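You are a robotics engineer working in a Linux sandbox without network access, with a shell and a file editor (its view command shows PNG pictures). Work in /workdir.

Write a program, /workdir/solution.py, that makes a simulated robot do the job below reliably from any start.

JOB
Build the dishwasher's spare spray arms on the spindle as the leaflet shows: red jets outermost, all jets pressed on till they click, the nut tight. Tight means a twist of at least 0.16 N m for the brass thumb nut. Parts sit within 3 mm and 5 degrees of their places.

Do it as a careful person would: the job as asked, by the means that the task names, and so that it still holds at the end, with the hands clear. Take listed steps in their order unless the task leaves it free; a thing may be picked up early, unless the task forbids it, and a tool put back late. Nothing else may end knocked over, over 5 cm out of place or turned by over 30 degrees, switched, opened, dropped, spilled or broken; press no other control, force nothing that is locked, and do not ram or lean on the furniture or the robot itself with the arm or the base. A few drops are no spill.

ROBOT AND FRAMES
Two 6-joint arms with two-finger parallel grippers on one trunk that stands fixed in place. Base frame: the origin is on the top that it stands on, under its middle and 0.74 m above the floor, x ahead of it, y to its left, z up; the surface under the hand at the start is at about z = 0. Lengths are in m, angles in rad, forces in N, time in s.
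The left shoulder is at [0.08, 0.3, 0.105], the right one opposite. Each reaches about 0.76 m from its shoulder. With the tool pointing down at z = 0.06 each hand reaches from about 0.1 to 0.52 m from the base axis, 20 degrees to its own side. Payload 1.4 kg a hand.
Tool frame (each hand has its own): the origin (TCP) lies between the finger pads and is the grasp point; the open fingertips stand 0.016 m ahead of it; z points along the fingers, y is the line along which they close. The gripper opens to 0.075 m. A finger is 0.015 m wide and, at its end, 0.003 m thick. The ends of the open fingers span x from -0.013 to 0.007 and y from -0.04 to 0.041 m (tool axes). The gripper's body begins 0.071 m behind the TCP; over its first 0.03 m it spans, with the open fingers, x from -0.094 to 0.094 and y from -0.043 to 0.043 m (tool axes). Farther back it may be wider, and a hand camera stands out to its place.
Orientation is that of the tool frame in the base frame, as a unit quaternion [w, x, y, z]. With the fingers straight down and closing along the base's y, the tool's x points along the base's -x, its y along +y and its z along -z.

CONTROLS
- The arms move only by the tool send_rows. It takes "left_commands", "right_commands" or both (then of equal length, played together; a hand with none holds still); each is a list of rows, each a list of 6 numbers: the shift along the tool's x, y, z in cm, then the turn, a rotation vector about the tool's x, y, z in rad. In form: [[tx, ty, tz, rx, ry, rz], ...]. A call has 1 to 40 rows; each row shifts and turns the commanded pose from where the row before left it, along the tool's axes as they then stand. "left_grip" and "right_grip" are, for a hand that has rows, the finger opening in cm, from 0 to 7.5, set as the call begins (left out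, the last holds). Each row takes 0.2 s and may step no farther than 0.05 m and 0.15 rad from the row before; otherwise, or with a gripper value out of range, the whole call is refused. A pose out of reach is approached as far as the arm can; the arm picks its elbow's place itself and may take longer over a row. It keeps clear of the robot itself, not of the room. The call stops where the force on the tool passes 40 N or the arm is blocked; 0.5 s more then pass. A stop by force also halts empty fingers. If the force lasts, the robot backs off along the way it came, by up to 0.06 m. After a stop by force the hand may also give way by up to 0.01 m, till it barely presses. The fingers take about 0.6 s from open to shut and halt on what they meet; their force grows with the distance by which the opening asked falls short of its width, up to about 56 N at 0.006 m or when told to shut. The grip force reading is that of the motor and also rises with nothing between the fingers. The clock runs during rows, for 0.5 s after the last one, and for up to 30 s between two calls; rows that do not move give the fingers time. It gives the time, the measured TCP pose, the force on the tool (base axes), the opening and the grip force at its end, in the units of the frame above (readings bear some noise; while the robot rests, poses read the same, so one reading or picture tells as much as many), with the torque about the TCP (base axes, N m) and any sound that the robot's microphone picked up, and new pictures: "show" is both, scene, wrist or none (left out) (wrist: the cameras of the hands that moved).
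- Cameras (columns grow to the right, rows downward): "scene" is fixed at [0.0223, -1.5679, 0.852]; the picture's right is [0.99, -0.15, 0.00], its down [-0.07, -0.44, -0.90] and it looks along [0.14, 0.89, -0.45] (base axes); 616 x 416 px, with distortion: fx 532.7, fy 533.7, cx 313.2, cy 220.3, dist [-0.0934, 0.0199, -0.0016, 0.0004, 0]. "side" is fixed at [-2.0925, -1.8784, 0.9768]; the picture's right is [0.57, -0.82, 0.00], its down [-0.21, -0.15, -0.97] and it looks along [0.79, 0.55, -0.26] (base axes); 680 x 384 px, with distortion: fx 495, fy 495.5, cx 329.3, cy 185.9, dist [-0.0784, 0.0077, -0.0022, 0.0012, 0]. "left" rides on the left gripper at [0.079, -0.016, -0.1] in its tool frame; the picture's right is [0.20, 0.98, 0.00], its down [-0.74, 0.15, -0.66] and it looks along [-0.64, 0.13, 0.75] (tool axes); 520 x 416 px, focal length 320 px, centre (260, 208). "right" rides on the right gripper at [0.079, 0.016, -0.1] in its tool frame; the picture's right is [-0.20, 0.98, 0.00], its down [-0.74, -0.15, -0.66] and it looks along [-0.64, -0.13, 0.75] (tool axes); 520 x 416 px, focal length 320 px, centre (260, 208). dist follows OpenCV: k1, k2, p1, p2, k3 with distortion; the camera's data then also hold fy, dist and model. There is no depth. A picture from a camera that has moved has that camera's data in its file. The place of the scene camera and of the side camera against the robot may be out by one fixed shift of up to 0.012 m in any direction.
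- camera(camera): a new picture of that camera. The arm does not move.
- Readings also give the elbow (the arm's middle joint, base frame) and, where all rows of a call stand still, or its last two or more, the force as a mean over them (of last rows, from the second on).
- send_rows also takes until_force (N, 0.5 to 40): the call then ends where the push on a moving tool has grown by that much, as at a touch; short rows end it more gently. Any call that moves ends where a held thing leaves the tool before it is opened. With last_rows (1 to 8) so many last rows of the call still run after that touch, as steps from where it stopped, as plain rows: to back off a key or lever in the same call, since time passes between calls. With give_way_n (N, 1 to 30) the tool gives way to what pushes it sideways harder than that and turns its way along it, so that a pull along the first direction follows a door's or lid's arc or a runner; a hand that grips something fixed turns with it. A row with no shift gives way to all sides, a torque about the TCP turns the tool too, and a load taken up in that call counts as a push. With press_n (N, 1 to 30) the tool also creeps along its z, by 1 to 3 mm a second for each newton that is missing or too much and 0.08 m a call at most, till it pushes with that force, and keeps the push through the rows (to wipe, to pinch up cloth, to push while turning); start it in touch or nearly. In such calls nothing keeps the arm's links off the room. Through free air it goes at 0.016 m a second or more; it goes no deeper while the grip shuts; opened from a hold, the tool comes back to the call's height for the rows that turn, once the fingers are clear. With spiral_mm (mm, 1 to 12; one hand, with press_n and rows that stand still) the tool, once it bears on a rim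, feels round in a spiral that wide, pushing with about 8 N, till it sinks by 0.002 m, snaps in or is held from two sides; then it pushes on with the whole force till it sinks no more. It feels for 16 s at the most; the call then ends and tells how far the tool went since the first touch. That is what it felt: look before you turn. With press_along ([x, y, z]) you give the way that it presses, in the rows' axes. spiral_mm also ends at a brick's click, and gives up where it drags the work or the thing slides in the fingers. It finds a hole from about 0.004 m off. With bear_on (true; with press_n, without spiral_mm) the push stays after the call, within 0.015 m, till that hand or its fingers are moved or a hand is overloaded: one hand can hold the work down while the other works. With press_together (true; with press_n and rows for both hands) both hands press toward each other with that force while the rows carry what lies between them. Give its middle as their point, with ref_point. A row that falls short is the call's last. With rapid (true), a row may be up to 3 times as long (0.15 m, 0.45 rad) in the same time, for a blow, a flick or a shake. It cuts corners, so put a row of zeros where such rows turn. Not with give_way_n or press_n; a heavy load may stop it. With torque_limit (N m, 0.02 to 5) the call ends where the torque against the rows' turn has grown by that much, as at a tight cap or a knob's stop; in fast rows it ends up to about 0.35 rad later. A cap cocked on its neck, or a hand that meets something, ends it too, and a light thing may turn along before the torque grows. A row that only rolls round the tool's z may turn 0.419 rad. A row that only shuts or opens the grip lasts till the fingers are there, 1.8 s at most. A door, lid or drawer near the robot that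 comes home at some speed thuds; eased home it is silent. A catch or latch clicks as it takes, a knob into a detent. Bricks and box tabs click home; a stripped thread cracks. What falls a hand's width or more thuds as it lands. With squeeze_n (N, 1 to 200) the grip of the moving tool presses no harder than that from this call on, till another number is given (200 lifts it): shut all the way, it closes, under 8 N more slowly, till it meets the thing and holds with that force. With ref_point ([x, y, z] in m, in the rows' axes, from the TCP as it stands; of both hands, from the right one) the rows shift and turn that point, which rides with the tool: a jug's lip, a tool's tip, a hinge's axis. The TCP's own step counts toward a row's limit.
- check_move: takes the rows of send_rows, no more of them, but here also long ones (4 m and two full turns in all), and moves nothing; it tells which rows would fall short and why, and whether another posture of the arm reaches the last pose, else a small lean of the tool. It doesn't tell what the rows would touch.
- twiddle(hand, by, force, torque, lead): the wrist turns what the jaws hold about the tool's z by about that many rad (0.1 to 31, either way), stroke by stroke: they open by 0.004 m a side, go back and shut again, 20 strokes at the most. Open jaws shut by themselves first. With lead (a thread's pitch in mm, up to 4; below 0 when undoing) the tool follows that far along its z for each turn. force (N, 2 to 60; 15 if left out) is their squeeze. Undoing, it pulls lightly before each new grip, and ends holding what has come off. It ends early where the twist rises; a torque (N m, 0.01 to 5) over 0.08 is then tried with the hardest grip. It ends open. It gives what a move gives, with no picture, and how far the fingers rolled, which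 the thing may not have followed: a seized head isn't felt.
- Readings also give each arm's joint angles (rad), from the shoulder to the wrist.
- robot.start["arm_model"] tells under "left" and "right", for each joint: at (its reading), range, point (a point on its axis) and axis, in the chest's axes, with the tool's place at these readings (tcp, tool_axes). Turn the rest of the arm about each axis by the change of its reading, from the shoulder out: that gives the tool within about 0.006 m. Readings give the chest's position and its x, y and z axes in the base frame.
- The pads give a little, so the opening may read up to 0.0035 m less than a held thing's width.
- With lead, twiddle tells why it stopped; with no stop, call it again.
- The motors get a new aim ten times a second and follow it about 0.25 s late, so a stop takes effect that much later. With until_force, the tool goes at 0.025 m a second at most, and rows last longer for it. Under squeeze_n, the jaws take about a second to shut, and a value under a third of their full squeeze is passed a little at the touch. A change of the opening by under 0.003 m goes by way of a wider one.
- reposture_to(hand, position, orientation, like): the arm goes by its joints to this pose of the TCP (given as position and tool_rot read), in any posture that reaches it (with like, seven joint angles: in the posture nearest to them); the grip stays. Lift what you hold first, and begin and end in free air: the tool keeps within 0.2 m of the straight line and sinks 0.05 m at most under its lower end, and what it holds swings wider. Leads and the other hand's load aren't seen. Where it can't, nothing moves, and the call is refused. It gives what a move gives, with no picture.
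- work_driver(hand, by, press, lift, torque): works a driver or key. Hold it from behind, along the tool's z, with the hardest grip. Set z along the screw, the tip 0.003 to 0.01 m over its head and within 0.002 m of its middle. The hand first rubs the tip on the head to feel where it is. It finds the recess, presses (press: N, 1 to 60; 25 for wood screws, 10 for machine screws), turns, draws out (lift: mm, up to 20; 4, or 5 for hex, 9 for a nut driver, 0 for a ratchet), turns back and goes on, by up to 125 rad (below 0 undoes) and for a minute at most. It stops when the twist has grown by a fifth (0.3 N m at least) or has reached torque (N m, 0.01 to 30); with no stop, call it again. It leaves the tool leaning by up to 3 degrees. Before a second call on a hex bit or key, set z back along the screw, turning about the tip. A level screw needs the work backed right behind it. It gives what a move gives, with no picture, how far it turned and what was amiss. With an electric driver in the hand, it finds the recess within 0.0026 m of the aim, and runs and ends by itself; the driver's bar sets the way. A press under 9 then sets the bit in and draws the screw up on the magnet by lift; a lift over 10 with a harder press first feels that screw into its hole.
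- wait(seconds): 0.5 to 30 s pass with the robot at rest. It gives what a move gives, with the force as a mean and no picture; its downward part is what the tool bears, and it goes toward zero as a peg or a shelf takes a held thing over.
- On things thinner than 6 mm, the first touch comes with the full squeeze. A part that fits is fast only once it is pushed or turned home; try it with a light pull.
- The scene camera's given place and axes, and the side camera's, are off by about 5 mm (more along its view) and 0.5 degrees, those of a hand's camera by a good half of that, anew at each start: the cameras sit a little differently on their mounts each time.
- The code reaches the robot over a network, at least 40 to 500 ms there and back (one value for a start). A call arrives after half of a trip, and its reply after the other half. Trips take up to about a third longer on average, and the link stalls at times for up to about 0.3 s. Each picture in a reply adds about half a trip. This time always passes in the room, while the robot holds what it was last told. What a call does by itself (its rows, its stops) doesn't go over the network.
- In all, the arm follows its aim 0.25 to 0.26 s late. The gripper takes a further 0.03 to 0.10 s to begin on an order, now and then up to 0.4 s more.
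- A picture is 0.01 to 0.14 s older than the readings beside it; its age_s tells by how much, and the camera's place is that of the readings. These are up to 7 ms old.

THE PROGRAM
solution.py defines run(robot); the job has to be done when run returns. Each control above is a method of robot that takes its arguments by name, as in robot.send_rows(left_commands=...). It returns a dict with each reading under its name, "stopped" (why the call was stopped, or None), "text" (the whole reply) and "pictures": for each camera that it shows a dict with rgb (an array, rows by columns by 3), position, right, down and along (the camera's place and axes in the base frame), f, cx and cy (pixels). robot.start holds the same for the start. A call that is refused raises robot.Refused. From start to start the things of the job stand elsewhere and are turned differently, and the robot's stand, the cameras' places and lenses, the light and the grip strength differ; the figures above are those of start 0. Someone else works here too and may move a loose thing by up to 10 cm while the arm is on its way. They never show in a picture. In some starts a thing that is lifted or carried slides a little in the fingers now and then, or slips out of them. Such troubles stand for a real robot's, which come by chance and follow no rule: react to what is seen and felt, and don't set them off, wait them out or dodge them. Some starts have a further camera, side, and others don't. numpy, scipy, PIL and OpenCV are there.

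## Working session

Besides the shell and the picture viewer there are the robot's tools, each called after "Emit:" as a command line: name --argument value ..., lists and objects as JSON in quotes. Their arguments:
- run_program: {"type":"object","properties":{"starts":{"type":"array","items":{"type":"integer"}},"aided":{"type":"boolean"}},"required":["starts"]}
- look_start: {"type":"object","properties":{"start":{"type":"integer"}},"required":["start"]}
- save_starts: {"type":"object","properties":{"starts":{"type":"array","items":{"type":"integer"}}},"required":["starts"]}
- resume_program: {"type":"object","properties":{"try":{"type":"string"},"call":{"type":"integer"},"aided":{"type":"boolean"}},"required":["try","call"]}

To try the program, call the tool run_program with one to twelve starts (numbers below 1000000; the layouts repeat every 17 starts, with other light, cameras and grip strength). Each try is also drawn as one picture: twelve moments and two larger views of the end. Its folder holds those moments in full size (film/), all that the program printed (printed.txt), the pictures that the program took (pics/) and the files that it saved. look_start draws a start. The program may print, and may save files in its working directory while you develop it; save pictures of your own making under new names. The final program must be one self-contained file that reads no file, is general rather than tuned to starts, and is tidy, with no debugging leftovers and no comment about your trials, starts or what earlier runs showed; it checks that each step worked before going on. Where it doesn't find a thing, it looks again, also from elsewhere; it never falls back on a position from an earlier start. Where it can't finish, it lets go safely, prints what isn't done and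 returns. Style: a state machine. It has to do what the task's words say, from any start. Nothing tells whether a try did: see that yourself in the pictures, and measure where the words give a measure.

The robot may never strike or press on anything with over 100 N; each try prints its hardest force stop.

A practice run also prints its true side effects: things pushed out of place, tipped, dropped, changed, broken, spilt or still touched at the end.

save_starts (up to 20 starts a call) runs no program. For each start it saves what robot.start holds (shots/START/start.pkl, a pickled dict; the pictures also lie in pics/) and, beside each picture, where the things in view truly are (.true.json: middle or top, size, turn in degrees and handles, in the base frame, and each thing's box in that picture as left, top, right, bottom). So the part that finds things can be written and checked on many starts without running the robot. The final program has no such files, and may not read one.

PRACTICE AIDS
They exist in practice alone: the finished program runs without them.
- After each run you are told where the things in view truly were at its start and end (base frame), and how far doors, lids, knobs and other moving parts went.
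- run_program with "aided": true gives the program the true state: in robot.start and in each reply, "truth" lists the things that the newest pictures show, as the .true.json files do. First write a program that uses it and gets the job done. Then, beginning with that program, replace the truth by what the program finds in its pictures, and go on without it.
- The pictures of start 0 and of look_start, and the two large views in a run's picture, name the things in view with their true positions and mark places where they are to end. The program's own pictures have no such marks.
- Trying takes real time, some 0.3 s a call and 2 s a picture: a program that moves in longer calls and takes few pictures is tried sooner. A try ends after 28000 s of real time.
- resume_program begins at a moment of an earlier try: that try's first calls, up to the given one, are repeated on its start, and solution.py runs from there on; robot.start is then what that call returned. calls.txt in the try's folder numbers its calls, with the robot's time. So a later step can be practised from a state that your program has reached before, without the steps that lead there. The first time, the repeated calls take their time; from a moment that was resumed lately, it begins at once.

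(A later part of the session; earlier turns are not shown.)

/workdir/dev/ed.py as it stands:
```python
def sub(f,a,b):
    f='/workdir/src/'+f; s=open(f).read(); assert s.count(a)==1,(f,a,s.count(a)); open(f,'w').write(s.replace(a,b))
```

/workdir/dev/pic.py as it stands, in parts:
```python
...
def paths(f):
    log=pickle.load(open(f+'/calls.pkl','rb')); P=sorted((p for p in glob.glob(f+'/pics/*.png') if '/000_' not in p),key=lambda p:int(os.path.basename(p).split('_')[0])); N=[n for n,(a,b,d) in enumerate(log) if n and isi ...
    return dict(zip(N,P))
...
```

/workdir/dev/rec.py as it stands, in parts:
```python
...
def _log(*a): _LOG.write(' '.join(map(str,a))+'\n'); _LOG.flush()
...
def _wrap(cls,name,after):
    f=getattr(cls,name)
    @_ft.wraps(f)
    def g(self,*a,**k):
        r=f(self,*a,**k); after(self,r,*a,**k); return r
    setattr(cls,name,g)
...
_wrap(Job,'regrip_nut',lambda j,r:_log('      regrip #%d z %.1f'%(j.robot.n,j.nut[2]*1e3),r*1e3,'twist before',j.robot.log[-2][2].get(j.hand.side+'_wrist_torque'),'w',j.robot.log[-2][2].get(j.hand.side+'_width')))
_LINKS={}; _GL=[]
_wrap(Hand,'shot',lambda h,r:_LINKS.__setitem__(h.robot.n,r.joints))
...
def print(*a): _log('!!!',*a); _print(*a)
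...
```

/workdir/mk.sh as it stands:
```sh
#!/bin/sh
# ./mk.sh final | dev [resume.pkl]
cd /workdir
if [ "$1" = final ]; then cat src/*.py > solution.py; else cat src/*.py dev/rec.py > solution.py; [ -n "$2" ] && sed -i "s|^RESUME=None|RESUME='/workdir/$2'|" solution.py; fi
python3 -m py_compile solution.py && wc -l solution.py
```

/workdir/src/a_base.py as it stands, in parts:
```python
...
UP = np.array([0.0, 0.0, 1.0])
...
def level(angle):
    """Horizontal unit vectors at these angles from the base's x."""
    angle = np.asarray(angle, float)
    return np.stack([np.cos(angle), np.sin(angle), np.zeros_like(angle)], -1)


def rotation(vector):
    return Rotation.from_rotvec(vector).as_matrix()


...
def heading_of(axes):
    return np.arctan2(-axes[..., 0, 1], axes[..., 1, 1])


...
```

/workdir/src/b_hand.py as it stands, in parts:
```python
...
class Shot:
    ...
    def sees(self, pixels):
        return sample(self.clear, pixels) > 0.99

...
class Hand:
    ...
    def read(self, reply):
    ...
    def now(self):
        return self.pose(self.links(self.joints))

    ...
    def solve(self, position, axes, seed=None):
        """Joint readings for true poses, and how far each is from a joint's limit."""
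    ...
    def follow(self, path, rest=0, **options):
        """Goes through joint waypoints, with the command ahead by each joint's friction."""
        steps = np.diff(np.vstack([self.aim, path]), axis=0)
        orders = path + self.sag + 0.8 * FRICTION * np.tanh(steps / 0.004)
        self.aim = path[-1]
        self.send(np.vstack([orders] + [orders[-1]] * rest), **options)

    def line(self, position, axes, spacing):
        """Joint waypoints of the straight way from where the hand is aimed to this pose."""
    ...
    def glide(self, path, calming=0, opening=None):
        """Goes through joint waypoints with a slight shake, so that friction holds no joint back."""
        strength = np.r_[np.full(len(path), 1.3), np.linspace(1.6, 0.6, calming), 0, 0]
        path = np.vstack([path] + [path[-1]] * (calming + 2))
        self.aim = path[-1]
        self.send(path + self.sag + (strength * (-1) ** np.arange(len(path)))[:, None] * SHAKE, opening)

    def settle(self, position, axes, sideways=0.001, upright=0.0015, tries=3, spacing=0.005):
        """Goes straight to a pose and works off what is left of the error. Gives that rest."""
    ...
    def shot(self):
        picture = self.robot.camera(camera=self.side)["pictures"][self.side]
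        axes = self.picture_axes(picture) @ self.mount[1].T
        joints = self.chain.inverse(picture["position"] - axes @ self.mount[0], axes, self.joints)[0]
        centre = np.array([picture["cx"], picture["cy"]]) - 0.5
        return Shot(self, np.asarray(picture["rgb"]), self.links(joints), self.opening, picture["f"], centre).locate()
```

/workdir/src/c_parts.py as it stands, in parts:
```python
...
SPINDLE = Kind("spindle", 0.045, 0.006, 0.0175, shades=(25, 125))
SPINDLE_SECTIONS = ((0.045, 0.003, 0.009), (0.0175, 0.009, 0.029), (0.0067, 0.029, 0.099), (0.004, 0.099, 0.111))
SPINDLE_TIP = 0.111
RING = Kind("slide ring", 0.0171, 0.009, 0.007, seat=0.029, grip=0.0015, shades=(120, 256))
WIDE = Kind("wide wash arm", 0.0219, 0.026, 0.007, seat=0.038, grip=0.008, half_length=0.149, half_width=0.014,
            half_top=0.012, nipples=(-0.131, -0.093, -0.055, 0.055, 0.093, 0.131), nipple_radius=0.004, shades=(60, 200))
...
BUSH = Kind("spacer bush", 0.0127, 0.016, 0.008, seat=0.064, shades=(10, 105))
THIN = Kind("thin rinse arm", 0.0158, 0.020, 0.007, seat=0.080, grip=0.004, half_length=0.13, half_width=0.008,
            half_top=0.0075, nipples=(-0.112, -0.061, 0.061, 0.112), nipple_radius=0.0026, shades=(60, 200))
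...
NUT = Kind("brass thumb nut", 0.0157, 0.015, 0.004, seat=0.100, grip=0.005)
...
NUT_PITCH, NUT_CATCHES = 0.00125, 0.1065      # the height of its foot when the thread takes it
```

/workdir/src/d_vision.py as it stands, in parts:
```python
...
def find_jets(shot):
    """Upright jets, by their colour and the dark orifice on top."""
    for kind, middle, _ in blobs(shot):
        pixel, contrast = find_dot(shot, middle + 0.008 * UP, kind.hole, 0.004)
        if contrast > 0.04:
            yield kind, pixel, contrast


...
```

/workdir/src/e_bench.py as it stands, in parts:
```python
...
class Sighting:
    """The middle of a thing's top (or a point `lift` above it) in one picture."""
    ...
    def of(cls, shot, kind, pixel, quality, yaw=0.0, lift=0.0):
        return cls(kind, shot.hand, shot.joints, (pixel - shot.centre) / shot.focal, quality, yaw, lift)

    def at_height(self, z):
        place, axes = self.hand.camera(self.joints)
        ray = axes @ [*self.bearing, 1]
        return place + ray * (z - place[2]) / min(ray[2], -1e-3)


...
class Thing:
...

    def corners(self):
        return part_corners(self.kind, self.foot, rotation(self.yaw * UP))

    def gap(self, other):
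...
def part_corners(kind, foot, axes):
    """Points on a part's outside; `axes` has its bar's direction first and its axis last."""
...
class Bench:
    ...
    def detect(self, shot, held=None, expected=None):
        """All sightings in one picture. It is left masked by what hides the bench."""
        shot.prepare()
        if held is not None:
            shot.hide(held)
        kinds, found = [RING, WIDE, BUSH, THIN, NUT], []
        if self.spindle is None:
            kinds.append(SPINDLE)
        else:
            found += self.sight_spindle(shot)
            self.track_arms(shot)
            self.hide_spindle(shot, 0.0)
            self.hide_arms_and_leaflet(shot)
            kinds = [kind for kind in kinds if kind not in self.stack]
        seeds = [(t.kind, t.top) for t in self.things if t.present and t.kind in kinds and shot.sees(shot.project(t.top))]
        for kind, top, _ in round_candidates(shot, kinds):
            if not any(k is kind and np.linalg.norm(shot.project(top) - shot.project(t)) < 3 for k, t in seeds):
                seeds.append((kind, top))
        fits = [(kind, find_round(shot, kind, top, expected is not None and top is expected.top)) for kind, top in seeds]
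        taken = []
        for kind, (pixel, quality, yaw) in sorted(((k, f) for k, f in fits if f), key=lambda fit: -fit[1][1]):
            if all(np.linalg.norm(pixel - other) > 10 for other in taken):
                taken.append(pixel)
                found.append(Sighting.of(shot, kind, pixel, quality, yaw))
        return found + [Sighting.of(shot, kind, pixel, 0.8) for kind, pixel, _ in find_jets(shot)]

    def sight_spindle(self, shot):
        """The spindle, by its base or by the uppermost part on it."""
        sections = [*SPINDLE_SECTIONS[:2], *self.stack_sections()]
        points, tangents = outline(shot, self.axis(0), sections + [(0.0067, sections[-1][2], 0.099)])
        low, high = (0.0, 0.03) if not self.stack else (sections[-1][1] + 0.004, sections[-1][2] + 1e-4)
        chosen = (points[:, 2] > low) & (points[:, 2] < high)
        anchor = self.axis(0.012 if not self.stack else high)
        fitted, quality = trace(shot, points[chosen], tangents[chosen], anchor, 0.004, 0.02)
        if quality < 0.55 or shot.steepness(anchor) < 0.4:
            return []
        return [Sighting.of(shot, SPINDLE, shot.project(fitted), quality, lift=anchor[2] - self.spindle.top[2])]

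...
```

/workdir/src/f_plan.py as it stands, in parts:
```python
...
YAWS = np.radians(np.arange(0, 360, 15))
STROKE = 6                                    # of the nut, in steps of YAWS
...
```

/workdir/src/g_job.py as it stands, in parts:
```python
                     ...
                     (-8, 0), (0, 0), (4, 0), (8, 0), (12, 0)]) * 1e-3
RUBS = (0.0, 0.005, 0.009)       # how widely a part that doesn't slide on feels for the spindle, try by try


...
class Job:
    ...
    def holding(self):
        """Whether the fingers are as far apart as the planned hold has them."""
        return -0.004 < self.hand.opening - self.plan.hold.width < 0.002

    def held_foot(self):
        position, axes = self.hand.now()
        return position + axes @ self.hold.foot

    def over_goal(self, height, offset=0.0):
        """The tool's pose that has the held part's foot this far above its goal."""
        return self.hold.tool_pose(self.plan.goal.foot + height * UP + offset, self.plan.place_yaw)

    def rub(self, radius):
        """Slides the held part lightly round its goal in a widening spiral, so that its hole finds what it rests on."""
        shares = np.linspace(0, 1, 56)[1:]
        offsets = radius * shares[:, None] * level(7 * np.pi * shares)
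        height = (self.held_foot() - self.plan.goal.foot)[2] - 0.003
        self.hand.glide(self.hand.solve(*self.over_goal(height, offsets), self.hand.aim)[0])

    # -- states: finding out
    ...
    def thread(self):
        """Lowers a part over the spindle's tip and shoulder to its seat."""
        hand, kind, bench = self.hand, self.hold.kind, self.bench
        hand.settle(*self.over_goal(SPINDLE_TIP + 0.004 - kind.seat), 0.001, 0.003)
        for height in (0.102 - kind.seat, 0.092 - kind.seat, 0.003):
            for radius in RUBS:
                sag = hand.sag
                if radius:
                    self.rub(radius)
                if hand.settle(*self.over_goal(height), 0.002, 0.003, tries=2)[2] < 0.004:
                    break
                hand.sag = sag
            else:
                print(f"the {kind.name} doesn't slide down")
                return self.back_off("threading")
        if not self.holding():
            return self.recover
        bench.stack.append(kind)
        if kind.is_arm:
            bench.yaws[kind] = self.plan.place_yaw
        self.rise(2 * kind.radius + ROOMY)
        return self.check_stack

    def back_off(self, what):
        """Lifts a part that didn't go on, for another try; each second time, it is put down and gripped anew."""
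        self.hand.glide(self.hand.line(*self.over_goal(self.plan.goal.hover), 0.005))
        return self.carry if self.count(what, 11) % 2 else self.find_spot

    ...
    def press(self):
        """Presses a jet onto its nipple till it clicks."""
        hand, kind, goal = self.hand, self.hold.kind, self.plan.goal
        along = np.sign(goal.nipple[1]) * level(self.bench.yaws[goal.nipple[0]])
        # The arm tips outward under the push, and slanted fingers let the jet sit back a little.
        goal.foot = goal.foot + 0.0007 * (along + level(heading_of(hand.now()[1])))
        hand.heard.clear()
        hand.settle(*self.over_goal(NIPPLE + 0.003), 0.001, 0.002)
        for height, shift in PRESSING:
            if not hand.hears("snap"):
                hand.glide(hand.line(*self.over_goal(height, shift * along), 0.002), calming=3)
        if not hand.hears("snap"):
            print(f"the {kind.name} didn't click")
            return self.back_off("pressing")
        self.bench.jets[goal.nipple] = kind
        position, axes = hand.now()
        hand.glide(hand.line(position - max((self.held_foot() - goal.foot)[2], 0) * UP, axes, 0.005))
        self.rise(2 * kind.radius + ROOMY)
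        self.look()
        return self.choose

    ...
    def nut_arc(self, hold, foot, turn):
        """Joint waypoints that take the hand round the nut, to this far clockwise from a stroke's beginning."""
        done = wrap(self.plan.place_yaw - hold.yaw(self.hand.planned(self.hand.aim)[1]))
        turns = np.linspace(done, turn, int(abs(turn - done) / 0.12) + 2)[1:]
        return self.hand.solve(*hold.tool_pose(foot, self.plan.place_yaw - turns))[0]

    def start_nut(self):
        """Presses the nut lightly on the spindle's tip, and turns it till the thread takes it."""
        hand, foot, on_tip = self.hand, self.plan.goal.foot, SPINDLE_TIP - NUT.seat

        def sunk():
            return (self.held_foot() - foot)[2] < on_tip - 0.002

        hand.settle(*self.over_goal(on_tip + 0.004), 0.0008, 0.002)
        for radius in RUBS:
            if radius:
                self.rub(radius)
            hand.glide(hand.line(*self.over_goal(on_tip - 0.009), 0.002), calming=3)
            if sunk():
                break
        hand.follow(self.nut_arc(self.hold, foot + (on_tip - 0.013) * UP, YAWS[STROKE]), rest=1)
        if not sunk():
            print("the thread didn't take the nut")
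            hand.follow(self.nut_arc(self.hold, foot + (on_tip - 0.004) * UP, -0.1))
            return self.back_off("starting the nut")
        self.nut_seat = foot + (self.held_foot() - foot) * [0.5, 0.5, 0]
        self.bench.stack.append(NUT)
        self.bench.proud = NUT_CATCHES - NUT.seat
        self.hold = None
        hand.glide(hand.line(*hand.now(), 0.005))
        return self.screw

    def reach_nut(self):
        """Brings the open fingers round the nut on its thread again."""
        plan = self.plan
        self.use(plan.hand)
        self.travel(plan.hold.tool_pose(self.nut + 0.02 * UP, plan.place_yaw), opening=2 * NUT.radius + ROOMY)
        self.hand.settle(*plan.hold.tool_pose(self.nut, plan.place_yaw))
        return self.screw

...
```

```bash
cd /workdir; for d in runs/032_start*; do echo $d; cat $d/printed.txt | head -40; done 2>/dev/null | head -150
```

```text
runs/032_start33
slide ring r 2.0 at [-3.3  0.3] z -0.9 spiral z -70.7 xy [-2.1  0.1] t 13 up 25.0
slide ring r 3.0 at [ 1.7 -0.2] z 0.1 rub6 z -0.1 xy [2.  0.2] t 20 up 27.0
slide ring r 2.0 at [1.3 1.2] z -7.1 up 30.2
slide ring r 3.0 at [ 1.4 -0.7] z -0.5 spiral z -2.7 xy [ 1.3 -2.8] t 18 up 12.9
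slide ring r 2.0 at [-1.3  2.8] z -6.8 up 32.6
slide ring r 3.0 at [-2.8  1.4] z -11.0 up 28.5
slide ring r 2.0 at [ 0.3 -1.6] z -0.2 spiral z -3.1 xy [ 0.2 -3.9] t 17 up 11.4
slide ring r 3.0 at [-2.8  1.9] z -8.0 up 32.7
slide ring r 2.0 at [-1.1 -0.1] z -6.0 up 28.1
slide ring r 3.0 at [1.9 0.1] z 0.1 spiral z -2.9 xy [ 1.3 -2.5] t 17 up 13.6
slide ring r 2.0 at [ 0.6 -1.5] z 1.5 rub6 z 1.3 xy [ 0.8 -1.1] t 20 up 33.1
slide ring r 3.0 at [-3.   0.2] z -5.4 up 30.0
slide ring r 2.0 at [-1.6  2. ] z -6.9 up 31.4
slide ring r 3.0 at [ 0.8 -1.4] z 0.8 rub6 z 0.7 xy [ 0.1 -2.3] t 20 up 26.3
the brass thumb nut isn't where it was
nut r 1.5 at [-1.2  0.6] z -1.8 spiral z -6.8 xy [ 1.6 -1.1] t 8 up 19.4
nut r 3.0 at [ 2.9 -1.5] z -6.3 up 10.5
nut r 3.0 at [1.4 2.1] z -1.8 rub10 z -1.3 xy [ 7.9 -1. ] t 20 up 20.4
nut r 4.0 at [ 4.7 -0.4] z -6.7 up 7.1
nut r 1.5 at [-1.   1.2] z -2.0 rub6 z -2.2 xy [1.9 0.3] t 20 up 21.8
nut r 3.0 at [-3.   0.7] z -1.9 rub10 z -2.6 xy [ 0.5 -0.6] t 20 up 20.4
nut r 3.0 at [ 1.  -3.1] z -2.0 spiral z -5.6 xy [ 3.1 -5.6] t 17 up 0.0
not done: slide ring, wide wash arm, blue wash jet, red drive jet, spacer bush, thin rinse arm, yellow rinse jet, brass thumb nut, tightening the nut
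runs/032_start44
slide ring r 2.0 at [-2.2  0. ] z -5.9 up 24.4
slide ring r 3.0 at [ 2. -0.] z -2.4 rub6 z -10.7 xy [0.7 0.6] t 20 up 23.0
slide ring r 2.0 at [0.6 0.1] z -2.4 rub10 z -10.0 xy [0.9 0.4] t 20 up 22.1
slide ring r 3.0 at [ 2.9 -0.9] z -1.5 spiral z -68.6 xy [1.5 0.7] t 6 up 19.6
slide ring r 2.0 at [-2.3  1.1] z -1.8 rub6 z -9.8 xy [ 1.6 -0.5] t 20 up 21.7
slide ring r 3.0 at [-1.8  0. ] z -2.3 rub10 z -9.9 xy [ 1.3 -0.1] t 20 up 21.5
slide ring r 2.0 at [-1.  -2.2] z -6.9 up 23.4
slide ring r 3.0 at [-1.7  0.4] z -2.2 rub6 z -9.7 xy [1.2 0. ] t 20 up 21.8
slide ring r 2.0 at [-2.4  0.1] z -2.4 rub10 z -9.5 xy [0.7 0.5] t 20 up 22.7
slide ring r 3.0 at [1.4 2. ] z -1.7 spiral z -69.0 xy [1.  0.7] t 10 up 20.7
slide ring r 2.0 at [-0.7 -1.3] z -5.9 up 23.9
slide ring r 3.0 at [-2.1 -1. ] z -0.9 rub10 z -7.4 xy [ 1.1 -0.5] t 20 up 22.2
slide ring r 2.0 at [-1.   1.2] z -1.9 spiral z -69.5 xy [0.9 0.9] t 6 up 22.3
slide ring r 3.0 at [ 0.7 -3.9] z -5.9 up 22.5
nut r 1.5 at [-1.7 -0.6] z 0.8 spiral z -0.1 xy [ 0.6 -0.6] t 18 up 11.2
nut r 3.0 at [ 3.3 -1.2] z -3.2 up 11.2
nut r 3.0 at [1.7 4. ] z 1.0 rub10 z 1.0 xy [2.9 2.9] t 20 up 11.5
nut r 4.0 at [ 3.6 -1.5] z -3.5 up 10.1
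nut r 1.5 at [-0.2  2.4] z 0.8 rub6 z -3.6 xy [ 2.1 -1.3] t 20 up 12.6
nut r 3.0 at [-1.7  0.8] z 1.0 rub10 z 1.2 xy [0.6 2.7] t 20 up 17.4
nut r 3.0 at [ 2.6 -1.4] z -3.5 up 10.6
nut r 4.0 at [-3.1  2. ] z 0.9 rub6 z 1.1 xy [1.7 3.5] t 21 up 17.0
nut r 1.5 at [-2.3  0.1] z 0.7 rub10 z -4.2 xy [ 1.9 -1.2] t 20 up -3.3
not done: slide ring, wide wash arm, blue wash jet, red drive jet, spacer bush, thin rinse arm, yellow rinse jet, brass thumb nut, tightening the nut
runs/032_start48
slide ring r 2.0 at [-2.7 -1. ] z -5.8 up 31.2
slide ring r 3.0 at [ 1.3 -2.3] z -3.7 up 28.3
slide ring r 2.0 at [1.3 1.6] z -9.2 up 25.9
slide ring r 3.0 at [ 1.7 -2.3] z -8.3 up 26.4
slide ring r 2.0 at [-0.5  1.8] z 0.2 rub6 z 0.2 xy [1.3 3.3] t 20 up 25.6
slide ring r 3.0 at [-2.9  1.1] z 0.0 rub10 z -10.3 xy [-0.4 -0.9] t 20 up 27.1
slide ring r 2.0 at [-0.8 -3.5] z -5.4 up 28.9
slide ring r 3.0 at [-2.2  0.4] z -5.0 up 28.6
slide ring r 2.0 at [-3.  -0.4] z -6.2 up 30.7
slide ring r 3.0 at [2.4 1.6] z -0.0 spiral z -0.6 xy [2.1 2.8] t 18 up 13.3
slide ring r 2.0 at [-0.1 -2.1] z -6.1 up 29.0
slide ring r 3.0 at [-3.5 -1.1] z -9.6 up 27.3
slide ring r 2.0 at [-1.1  0.1] z -5.8 up 27.0
slide ring r 3.0 at [ 0.1 -4.1] z -6.0 up 30.7
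nut r 1.5 at [-1.6 -0.5] z -3.8 up 15.3
nut r 3.0 at [ 3.  -1.7] z -4.0 up 11.0
nut r 3.0 at [0.6 1. ] z -3.7 up 10.0
nut r 4.0 at [ 3.4 -1.4] z 0.4 spiral z -1.1 xy [ 5.8 -1.6] t 18 up 11.9
nut r 1.5 at [-0.2  1.7] z -3.8 up 11.9
nut r 3.0 at [-2.9  1.9] z 0.4 rub10 z -3.6 xy [1.1 1. ] t 20 up -2.6
not done: slide ring, wide wash arm, blue wash jet, red drive jet, spacer bush, thin rinse arm, yellow rinse jet, brass thumb nut, tightening the nut
```

```bash
cd /workdir; cp -r src bak/src_032; cat > /tmp/e1.py <<'EOF'
import sys; sys.path.insert(0,'dev')
from ed import sub
sub('g_job.py','''RUBS = (0.0, 0.005, 0.009)       # how widely a part that doesn't slide on feels for the spindle, try by try
''','''# How far aside a part is set down, try by try, till its hole finds the spindle; x is the hand's heading.
PECKS = np.vstack([np.zeros(3), 0.003 * level(np.radians([90, 270, 30, 210, 330, 150]))])
''')
sub('g_job.py','''    def rub(self, radius):
        """Slides the held part lightly round its goal in a widening spiral, so that its hole finds what it rests on."""
        shares = np.linspace(0, 1, 56)[1:]
        offsets = radius * shares[:, None] * level(7 * np.pi * shares)
        height = (self.held_foot() - self.plan.goal.foot)[2] - 0.003
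        self.hand.glide(self.hand.solve(*self.over_goal(height, offsets), self.hand.aim)[0])
''','''    def hand_relative(self, offsets):
        """Offsets along and across the hand's heading, in base axes."""
        return offsets @ rotation(heading_of(self.hand.now()[1]) * UP).T
''')
sub('g_job.py','''        hand.settle(*self.over_goal(SPINDLE_TIP + 0.004 - kind.seat), 0.001, 0.003)
        for height in (0.102 - kind.seat, 0.092 - kind.seat, 0.003):
            for radius in RUBS:
                sag = hand.sag
                if radius:
                    self.rub(radius)
                if hand.settle(*self.over_goal(height), 0.002, 0.003, tries=2)[2] < 0.004:
                    break
                hand.sag = sag
            else:
                print(f"the {kind.name} doesn't slide down")
                return self.back_off("threading")
''','''        heights = np.array([SPINDLE_TIP + 0.004, SHOULDER + 0.004, SHOULDER - 0.009, kind.seat + 0.003]) - kind.seat
        offset = 0.0
        hand.settle(*self.over_goal(heights[0]), 0.001, 0.003)
        for above, below in zip(heights, heights[1:]):
            sag = hand.sag
            for attempt, offset in enumerate(offset + self.hand_relative(PECKS)):
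                if attempt:
                    hand.sag = sag
                    hand.settle(*self.over_goal(above, offset), 0.001, 0.003, tries=2)
                if hand.settle(*self.over_goal(below, offset), 0.002, 0.003, tries=2)[2] < 0.004:
                    break
            else:
                print(f"the {kind.name} doesn't slide down")
                hand.sag = sag
                return self.back_off("threading")
''')
old=open('src/g_job.py').read()
a=old.index('    def start_nut(self):'); b=old.index('    def reach_nut(self):')
sub('g_job.py',old[a:b],'''    def start_nut(self):
        """Presses the nut lightly on the spindle's tip and turns it, till a light pull shows that the thread has it."""
        hand, goal, on_tip = self.hand, self.plan.goal, SPINDLE_TIP - NUT.seat
        for offset in self.hand_relative(PECKS + [0.001, 0, 0]):      # slanted fingers let it sit back a little
            hand.settle(*self.over_goal(on_tip + 0.004, offset), 0.0008, 0.002)
            hand.glide(hand.line(*self.over_goal(on_tip - 0.009, offset), 0.002), calming=3)
            hand.follow(self.nut_arc(self.hold, goal.foot + offset + (on_tip - 0.013) * UP, YAWS[STROKE]), rest=1)
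            (position, axes), foot = hand.now(), self.held_foot()
            hand.glide(hand.line(position + 0.012 * UP, axes, 0.004), calming=3)
            if not self.holding():
                return self.recover
            if (self.held_foot() - foot)[2] < 0.005:
                break
            hand.follow(self.nut_arc(self.hold, goal.foot + (on_tip + 0.009) * UP, 0.0))
        else:
            print("the thread didn't take the nut")
            return self.back_off("starting the nut")
        self.nut_seat = goal.foot + (foot - goal.foot + offset) * [0.5, 0.5, 0]
        self.bench.stack.append(NUT)
        self.bench.proud = NUT_CATCHES - NUT.seat
        self.hold = None
        hand.glide(hand.line(position, axes, 0.005))
        return self.screw

''')
sub('g_job.py','''goal.foot + 0.0007 * (along + level(heading_of(hand.now()[1])))''','''goal.foot + 0.0007 * along + self.hand_relative([0.0007, 0, 0])''')
sub('c_parts.py','''SPINDLE_SECTIONS = ((0.045, 0.003, 0.009), (0.0175, 0.009, 0.029), (0.0067, 0.029, 0.099), (0.004, 0.099, 0.111))
SPINDLE_TIP = 0.111
''','''SHOULDER, SPINDLE_TIP = 0.099, 0.111          # between them is the thread
SPINDLE_SECTIONS = ((0.045, 0.003, 0.009), (0.0175, 0.009, 0.029), (0.0067, 0.029, SHOULDER), (0.004, SHOULDER, SPINDLE_TIP))
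''')
sub('e_bench.py','sections[-1][2], 0.099)])','sections[-1][2], SHOULDER)])')
EOF
python3 /tmp/e1.py
python3 - <<'EOF'
s=open('/workdir/dev/rec.py').read()
s=s.replace("_LINKS={}; _GL=[]","_wrap(Job,'held_foot',lambda j,r:j.hold.kind is NUT and _log('      nutfoot #%d'%j.robot.n,(r-j.plan.goal.foot)*1e3))\n_LINKS={}; _GL=[]")
open('/workdir/dev/rec.py','w').write(s)
EOF
./mk.sh dev; grep -h -B8 -A6 "isn't where it was" runs/029_start*/log.txt | cut -c1-260 | head -120
```

```text
2213 solution.py
      settle #237 z 86 miss [ 0.2 -0.1 -0.1] sag [-3.  3.  0. -5. -7. -2.]
      #239 HEARD snap STOP None
      look #243 spindle [] arms [('wide', 270.6, [(-90.0, 0)])] new []
#243 t=651 cpu=75 CHOOSE
   plan red drive jet left cost 0.7 tilt 0.00 open 32 at [377.7 250.1  18. ] yaw 22 -> [338.1 221.6  56. ] 
#243 t=651 cpu=75 FETCH
      settle #246 z 64 miss [ 0.8 -1.2  1.6] sag [-3.  4.  1. -1.  0.  4.]
      look #247 spindle [] arms [('wide', 269.5, [(-90.0, 0)])] new []
!!! the red drive jet isn't where it was
    true-believed [-0.7 -0.1  0.4] tilt 0 yaw -115.0
#247 t=664 cpu=76 CHOOSE
   plan red drive jet left cost 0.7 tilt 0.00 open 32 at [356.4 432.5  17.6] yaw 292 -> [340.6 221.7  56. ] 
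#247 t=664 cpu=77 FETCH
      settle #251 z 64 miss [-1.4 -0.6 -2.9] sag [-1. -1. -4.  2.  2. -4.]
      look #252 spindle [] arms [] new []
--
      settle #289 z 86 miss [-0.   0.2 -1.7] sag [ -4. -14.  -5.   1.  -6.  -1.]
      #292 HEARD snap STOP None
      look #296 spindle [(array([0.5, 0.4]), 0.76)] arms [('wide', 267.5, [(-92.0, 0)])] new []
#296 t=873 cpu=88 CHOOSE
   plan blue wash jet left cost 1.5 tilt 0.00 open 32 at [345.5 -11.8  18.1] yaw 202 -> [392.6 132.1  56. ] 
#296 t=873 cpu=89 FETCH
      settle #302 z 64 miss [-1.8 -0.4 -0.6] sag [-1. -1. -3.  0.  2. -3.]
      look #303 spindle [(array([0.6, 1.5]), 0.77)] arms [('wide', 268.4, [(-92.0, 0)])] new []
!!! the blue wash jet isn't where it was
    true-believed [0.7 0.9 0.4] tilt 0 yaw -49.0
#303 t=900 cpu=90 CHOOSE
#303 t=900 cpu=90 SEARCH
      look #308 spindle [(array([0.7, 1.6]), 0.78)] arms [('wide', 267.9, [(-92.0, 0)])] new [('blue wash jet', array([346.1, -11. ,  18. ]))]
#308 t=918 cpu=91 CHOOSE
   plan blue wash jet left cost 1.5 tilt 0.00 open 32 at [346.1 -11.   18. ] yaw 202 -> [391.7 132.2  56. ] 
--
#143 t=381 cpu=60 PUT_DOWN
      settle #144 z 24 miss [-1.4  1.   0.3] sag [-5.  1.  1. -7.  5.  4.]
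      look #147 spindle [] arms [] new [('yellow rinse jet', array([236.9, 169.3,  18. ]))]
#147 t=393 cpu=61 CHOOSE
   plan yellow rinse jet right cost 1.7 tilt 0.60 open 28 at [ 349.  -109.2   18. ] yaw 52 -> [288.5 118.1   3. ] aside
#147 t=393 cpu=64 FETCH
      settle #153 z 64 miss [-0.6 -1.5 -1.4] sag [ 1. -2.  3. -8. -5. -4.]
      look #154 spindle [] arms [] new [('yellow rinse jet', array([ 380.7, -190.7,   18. ]))]
!!! the yellow rinse jet isn't where it was
    true-believed [ 32.  -81.8   0.5] tilt 0 yaw 119.0
#154 t=417 cpu=65 CHOOSE
   plan yellow rinse jet right cost 1.0 tilt 0.30 open 28 at [ 380.7 -190.7   18. ] yaw 7 -> [288.5 118.1   3. ] aside
#154 t=417 cpu=68 FETCH
      settle #157 z 65 miss [-1.6  2.1 -1.6] sag [-4. -0. -4.  1.  1.  4.]
      look #158 spindle [(array([-0.3, -0.4]), 0.91)] arms [] new []
--
      settle #360 z 83 miss [ 0.5 -0.5  0.8] sag [-1.  2. -0. -3. -8. -6.]
      #362 HEARD snap STOP None
      look #366 spindle [(array([ 0.1, -0.5]), 0.77)] arms [('wide', 265.8, [(87.0, 0)])] new []
#366 t=1087 cpu=92 CHOOSE
   plan red drive jet left cost 1.3 tilt 0.00 open 32 at [433.1  86.8  18. ] yaw 30 -> [397.5  69.8  56. ] 
#366 t=1087 cpu=93 FETCH
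      settle #372 z 64 miss [-0.5 -0.5 -3.5] sag [ -4. -10.  -5.   2.   4.   5.]
      look #373 spindle [] arms [('wide', 265.8, [(87.0, 0)])] new []
!!! the red drive jet isn't where it was
    true-believed [-0.1  1.2  0.5] tilt 0 yaw -47.0
#373 t=1111 cpu=94 CHOOSE
#373 t=1111 cpu=94 SEARCH
      look #377 spindle [(array([-0.5,  0.2]), 0.72)] arms [('wide', 265.8, [(87.0, 0)])] new [('red drive jet', array([432.9,  86.5,  18. ]))]
#377 t=1123 cpu=95 CHOOSE
   plan red drive jet left cost 1.3 tilt 0.00 open 32 at [432.9  86.5  18. ] yaw 30 -> [397.4  69.8  56. ] 
--
      settle #226 z 89 miss [ 0.2 -0.3 -1.4] sag [  0.  -3.  -5.  -2. -10.  -3.]
      #229 HEARD snap STOP None
      look #233 spindle [(array([-0.1, -0.2]), 0.79)] arms [('wide', 88.1, [(88.0, 0)])] new []
#233 t=641 cpu=80 CHOOSE
   plan blue wash jet right cost 0.7 tilt 0.45 open 32 at [468.5 -24.1  18.1] yaw 0 -> [ 390.3 -104.5   56. ] 
#233 t=641 cpu=82 FETCH
      settle #236 z 65 miss [-2.5  2.   2.4] sag [-2.  3. -3. -4.  4.  5.]
      look #237 spindle [] arms [] new [('blue wash jet', array([503.8,  26.4,  18. ]))]
!!! the blue wash jet isn't where it was
    true-believed [35.5 50.1  0.4] tilt 0 yaw -97.0
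#237 t=654 cpu=82 CHOOSE
   plan blue wash jet left cost 0.9 tilt 0.45 open 32 at [503.8  26.4  18. ] yaw 352 -> [391.6 -66.6  56. ] 
#237 t=654 cpu=83 FETCH
      settle #243 z 65 miss [-1.6 -2.  -0.6] sag [-2. -1.  1. -2.  5.  4.]
      look #244 spindle [] arms [] new []
--
      settle #250 z 88 miss [ 0.2 -0.7  0. ] sag [ -3.   7.  -4.   0. -10.  -7.]
      #253 HEARD snap STOP None
      look #257 spindle [] arms [('wide', 272.0, [(91.0, 0)])] new []
#257 t=686 cpu=79 CHOOSE
   plan blue wash jet left cost 0.7 tilt 0.45 open 32 at [409.8  86.9  18.2] yaw 0 -> [341. -65.  56.] 
#257 t=686 cpu=80 FETCH
      settle #261 z 65 miss [-0.7 -0.9 -2.4] sag [-2. -7. -2. -2.  7.  4.]
      look #262 spindle [] arms [] new []
!!! the blue wash jet isn't where it was
    true-believed [0.1 0.1 0.2] tilt 0 yaw -128.0
#262 t=702 cpu=81 CHOOSE
   plan blue wash jet left cost 0.9 tilt 0.00 open 32 at [490.8 225.7  15. ] yaw 90 -> [335.9  82.8  56. ] 
#262 t=702 cpu=81 FETCH
      settle #266 z 64 miss [-0.6  0.9 -2.2] sag [ -1. -11.  -4.   1.  -9.   3.]
      look #267 spindle [] arms [] new []
--
      settle #272 z 88 miss [-0.2  0.2  0. ] sag [-0.  1.  1. -2. -7. -8.]
      #274 HEARD snap STOP None
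      look #278 spindle [(array([0. , 0.7]), 0.77)] arms [('wide', 268.7, [(-90.0, 0)])] new []
#278 t=827 cpu=78 CHOOSE
   plan red drive jet left cost 0.8 tilt 0.00 open 32 at [378.5 250.6  18. ] yaw 37 -> [343.3 222.1  56. ] 
#278 t=827 cpu=79 FETCH
      settle #281 z 64 miss [-1.2 -1.8  0.8] sag [-3.  3. -1. -1.  1.  4.]
      look #282 spindle [] arms [('wide', 269.5, [(-90.0, 0)])] new []
!!! the red drive jet isn't where it was
    true-believed [-1.5 -0.6  0.5] tilt 0 yaw -115.0
#282 t=842 cpu=79 CHOOSE
   plan red drive jet left cost 0.7 tilt 0.00 open 32 at [357.1 432.1  18. ] yaw 292 -> [341.5 222.2  56. ] 
#282 t=842 cpu=80 FETCH
      settle #286 z 64 miss [-0.9  0.4 -1.9] sag [ 0. -4.  1. -2.  1. -3.]
      look #287 spindle [] arms [] new []
--
      settle #555 z 86 miss [-0.5 -0.1 -1.9] sag [-4. -0. -5.  0. -4. -4.]
      #558 HEARD snap STOP None
      look #562 spindle [(array([-0.3,  1.1]), 0.62)] arms [('wide', 88.3, [(-91.0, 0)])] new []
#562 t=1612 cpu=166 CHOOSE
   plan red drive jet right cost 0.9 tilt 0.15 open 32 at [435.1 -40.2  18.2] yaw 0 -> [386.  -89.3  56. ] 
#562 t=1612 cpu=166 FETCH
      settle #567 z 64 miss [-1.5  1.3  1.2] sag [-1.  1. -3.  1.  3.  5.]
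      look #568 spindle [(array([ 0.1, -1.1]), 0.83)] arms [('wide', 89.0, [(-91.0, 0)])] new []
```

```bash
cd /workdir; cat dev/runs.py; cat dev/pic.py; cat dev/ev_hover.py; grep -B3 -A1 "isn't where it was" runs/029_start*/log.txt | grep -E "look #|true-believed|isn't" | cut -c1-150
```

```text
"""helpers to read a dev run: shots with truth, saved jobs"""
import sys; sys.path.insert(0,'dev')
from data import *
import json,io,re
KN={'slide ring':S.RING,'wide wash arm':S.WIDE,'spacer bush':S.BUSH,'thin rinse arm':S.THIN,'brass thumb nut':S.NUT,'wash jet':S.BLUE,'drive jet':S.RED,'rinse jet':S.YELLOW}
_K={k.name:k for k in S.PARTS+(S.SPINDLE,)}
class U(pickle.Unpickler):
    def persistent_load(s,p): return _K[p[1]] if p[0]=='kind' else getattr(S,p[1])
def job_at(f,n=None):
    L=sorted(glob.glob(f+'/job_*.pkl')); p=L[-1] if n is None else max([x for x in L if int(x[-7:-4])<=n],default=L[0])
    j=U(io.BytesIO(pickle.load(open(p,'rb')))).load()
    for w in j.window.values(): w.clear=np.unpackbits(w.clear).reshape(416,520).astype(np.float32)
    return j
def states(f):
    return [(int(m[1]),m[2]) for m in (re.match(r'#(\d+) t=\d+ cpu=\d+ (\w+)',l) for l in open(f+'/log.txt')) if m]
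def pictures(f,hands):
    """yields call number, state, shot, truth, path"""
    log=pickle.load(open(f+'/calls.pkl','rb')); st=states(f); H={h.side:h for h in hands}
    P=sorted((p for p in glob.glob(f+'/pics/*.png') if '/000_' not in p),key=lambda p:int(os.path.basename(p).split('_')[0])); i=0
    links=pickle.load(open(f+'/links.pkl','rb')) if os.path.exists(f+'/links.pkl') else {}
    W={}
    for n,(name,kw,d) in enumerate(log):
        if isinstance(d,dict): W.update({k:v for k,v in d.items() if k.endswith('_width')})
        if n==0 or not isinstance(d,dict): continue
        for side,pic in (d.get('pictures') or {}).items():
            p=P[i]; i+=1; assert side in p,(p,n)
            h=H[side]; ax=h.picture_axes(pic)@h.mount[1].T; seed=np.array(d[side+'_joint angles'])[h.chain.used] if side+'_joint angles' in d else h.joints
            q=h.chain.inverse(pic['position']-ax@h.mount[0],ax,seed)[0]; h.joints=q
            s=S.Shot(h,cv2.imread(p)[...,::-1].copy(),links.get(n,q+h.bending(q)),W[side+'_width'],pic['f'],np.array([259.5,207.5])).locate(); s.q=q
            yield n,([x for k,x in st if k<n] or [''])[-1],s,d.get('truth',[]),p
"""python3 dev/pic.py run cols scale call...  -> /tmp/m.png ; the pictures of these call numbers"""
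import sys,glob,os,pickle,cv2,numpy as np
def paths(f):
    log=pickle.load(open(f+'/calls.pkl','rb')); P=sorted((p for p in glob.glob(f+'/pics/*.png') if '/000_' not in p),key=lambda p:int(os.path.basename(p).split('_')[0])); N=[n for n,(a,b,d) in enumerate(log) if n and isinstance(d,dict) for _ in (d.get('pictures') or {})]
    return dict(zip(N,P))
if __name__=='__main__':
    f,cols,sc=sys.argv[1],int(sys.argv[2]),float(sys.argv[3]); P=paths(f); ims=[]
    crop=os.environ.get('CROP')
    for n in map(int,sys.argv[4:]):
        im=cv2.imread(P[n])
        if crop: x0,y0,x1,y1=map(int,crop.split(',')); im=im[y0:y1,x0:x1]
        im=cv2.resize(im,None,fx=sc,fy=sc,interpolation=cv2.INTER_CUBIC if sc>1 else cv2.INTER_AREA); cv2.putText(im,str(n),(3,14),0,.5,(0,255,255),1); ims.append(im)
    while len(ims)%cols: ims.append(0*ims[0])
    cv2.imwrite('/tmp/m.png',np.vstack([np.hstack(ims[i:i+cols]) for i in range(0,len(ims),cols)]))
"""in FETCH pictures: is the planned thing, where truth has it, detected?"""
import sys; sys.path.insert(0,'dev')
from runs import *
ims=[]; tot=0
for f in sys.argv[1:]:
    j=job_at(f); txt=open(f+'/log.txt').read()
    want={int(m[2]):m[1] for m in re.finditer(r'plan (\w+ \w+(?: (?:arm|jet|nut))?) (?:left|right).*\n.*FETCH\n(?:.*settle.*\n)*.*look #(\d+)',txt)}
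    for n,st,s,truth,p in pictures(f,j.hands):
        if n not in want: continue
        kind=[k for k in S.PARTS if k.name==want[n]][0]
        if kind.is_jet: continue
        P,R=s.hand.pose(s.joints); T=[t for t in truth if KN.get(t['name']) is kind and np.linalg.norm(t['centre'][:2]-P[:2])<.03]
        if not T: continue
        top=np.array(T[0]['centre'][:2]+[T[0]['foot_top_z'][1]]); s.prepare(); tot+=1
        if S.find_round(s,kind,top,True) is None:
            fit,q=S.trace_part(s,kind,top,.003)
            print(f,n,kind.name,'tilt',T[0]['tilt'],'col',S.colour_fits(s,kind,top,.3),S.colour_fits(s,kind,fit,.14),S.top_colour(s,kind,fit),'q %.2f'%q,'bar',S.bar_yaw(s,kind if kind.is_arm else S.THIN,top,np.radians(np.arange(180))))
            ims.append(s.rgb[...,::-1])
print(tot)
if ims: cv2.imwrite('/tmp/m.png',np.hstack(ims[:4]))
runs/029_start32/log.txt-      look #247 spindle [] arms [('wide', 269.5, [(-90.0, 0)])] new []
runs/029_start32/log.txt:!!! the red drive jet isn't where it was
runs/029_start32/log.txt-    true-believed [-0.7 -0.1  0.4] tilt 0 yaw -115.0
runs/029_start38/log.txt-      look #303 spindle [(array([0.6, 1.5]), 0.77)] arms [('wide', 268.4, [(-92.0, 0)])] new []
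runs/029_start38/log.txt:!!! the blue wash jet isn't where it was
runs/029_start38/log.txt-    true-believed [0.7 0.9 0.4] tilt 0 yaw -49.0
runs/029_start39/log.txt-      look #154 spindle [] arms [] new [('yellow rinse jet', array([ 380.7, -190.7,   18. ]))]
runs/029_start39/log.txt:!!! the yellow rinse jet isn't where it was
runs/029_start39/log.txt-    true-believed [ 32.  -81.8   0.5] tilt 0 yaw 119.0
runs/029_start39/log.txt-      look #373 spindle [] arms [('wide', 265.8, [(87.0, 0)])] new []
runs/029_start39/log.txt:!!! the red drive jet isn't where it was
runs/029_start39/log.txt-    true-believed [-0.1  1.2  0.5] tilt 0 yaw -47.0
runs/029_start44/log.txt-      look #237 spindle [] arms [] new [('blue wash jet', array([503.8,  26.4,  18. ]))]
runs/029_start44/log.txt:!!! the blue wash jet isn't where it was
runs/029_start44/log.txt-    true-believed [35.5 50.1  0.4] tilt 0 yaw -97.0
runs/029_start47/log.txt-      look #262 spindle [] arms [] new []
runs/029_start47/log.txt:!!! the blue wash jet isn't where it was
runs/029_start47/log.txt-    true-believed [0.1 0.1 0.2] tilt 0 yaw -128.0
runs/029_start49/log.txt-      look #282 spindle [] arms [('wide', 269.5, [(-90.0, 0)])] new []
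runs/029_start49/log.txt:!!! the red drive jet isn't where it was
runs/029_start49/log.txt-    true-believed [-1.5 -0.6  0.5] tilt 0 yaw -115.0
runs/029_start50/log.txt-      look #568 spindle [(array([ 0.1, -1.1]), 0.83)] arms [('wide', 89.0, [(-91.0, 0)])] new []
runs/029_start50/log.txt:!!! the red drive jet isn't where it was
runs/029_start50/log.txt-    true-believed [-1.1 -1.8  0.3] tilt 0 yaw 73.0
runs/029_start63/log.txt-      look #150 spindle [] arms [] new []
runs/029_start63/log.txt:!!! the wide wash arm isn't where it was
runs/029_start63/log.txt-    true-believed [-19.3  95.    0. ] tilt 0 yaw -83.0
runs/029_start63/log.txt-      look #170 spindle [] arms [] new []
runs/029_start63/log.txt:!!! the wide wash arm isn't where it was
runs/029_start63/log.txt-    true-believed [-1.2 -0.2  0. ] tilt 0 yaw -83.0
```

```bash
cd /workdir; cat > /tmp/mm.py <<'EOF'
import sys; sys.path.insert(0,'dev')
from pic import *
L=[('32',247),('38',303),('39',373),('47',262),('49',282),('50',568)]
ims=[cv2.imread(paths('runs/029_start'+a)[n]) for a,n in L]
cv2.imwrite('/tmp/m.png',np.vstack([np.hstack(ims[:3]),np.hstack(ims[3:])]))
EOF
python3 /tmp/mm.py
```

```text
(no output)
```

View /tmp/m.png

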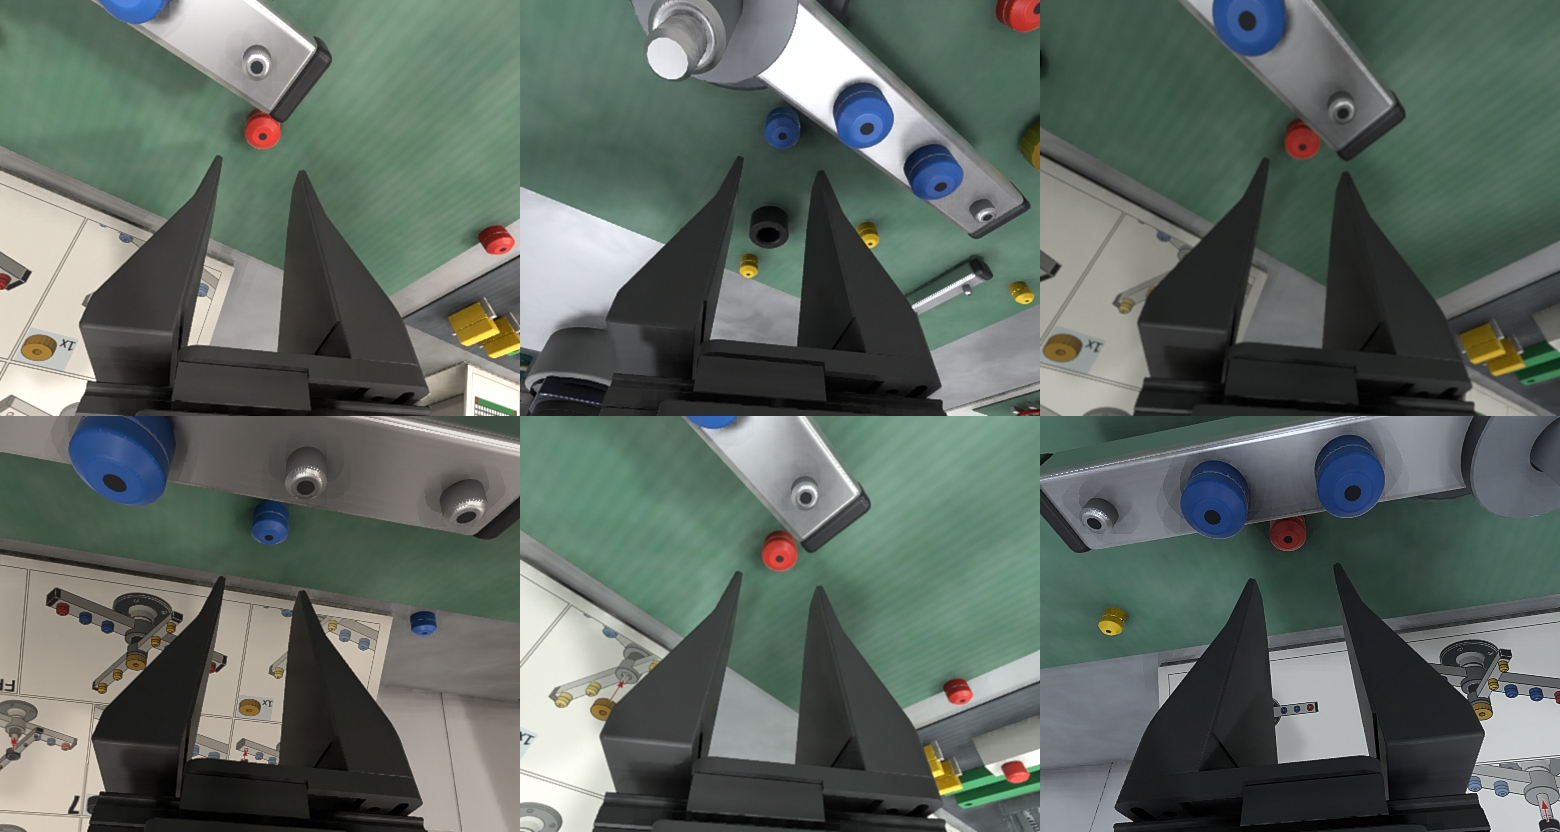

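```bash
cd /workdir; cat > /tmp/e2.py <<'EOF'
import sys; sys.path.insert(0,'dev')
from ed import sub
sub('e_bench.py','''        kinds, found = [RING, WIDE, BUSH, THIN, NUT], []
''','''        kinds, found, jets = [RING, WIDE, BUSH, THIN, NUT], [], list(find_jets(shot))
''')
sub('e_bench.py','''        return found + [Sighting.of(shot, kind, pixel, 0.8) for kind, pixel, _ in find_jets(shot)]
''','''        return found + [Sighting.of(shot, kind, pixel, 0.8) for kind, pixel in jets
                        if shot.sees(pixel) or expected is not None and expected.shows_at(shot, pixel)]
''')
sub('e_bench.py','''    def corners(self):
        return part_corners(self.kind, self.foot, rotation(self.yaw * UP))
''','''    def shows_at(self, shot, pixel):
        return np.linalg.norm(shot.at_height(pixel, self.top[2]) - self.top) < 0.004

    def corners(self):
        return part_corners(self.kind, self.foot, rotation(self.yaw * UP))
''')
sub('d_vision.py','yield kind, pixel, contrast','yield kind, pixel')
EOF
python3 /tmp/e2.py; ./mk.sh dev; grep -n "find_jets" dev/*.py | head
```

```text
2217 solution.py
dev/obs.py:12:                for k,u,c in S.find_jets(s.prepare()):
dev/refcal.py:16:                    for k,u,c in S.find_jets(s.prepare()): Q.append(s.joints);UV.append(u);NM.append([NAME[k]!=t[0] for t in T])
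```

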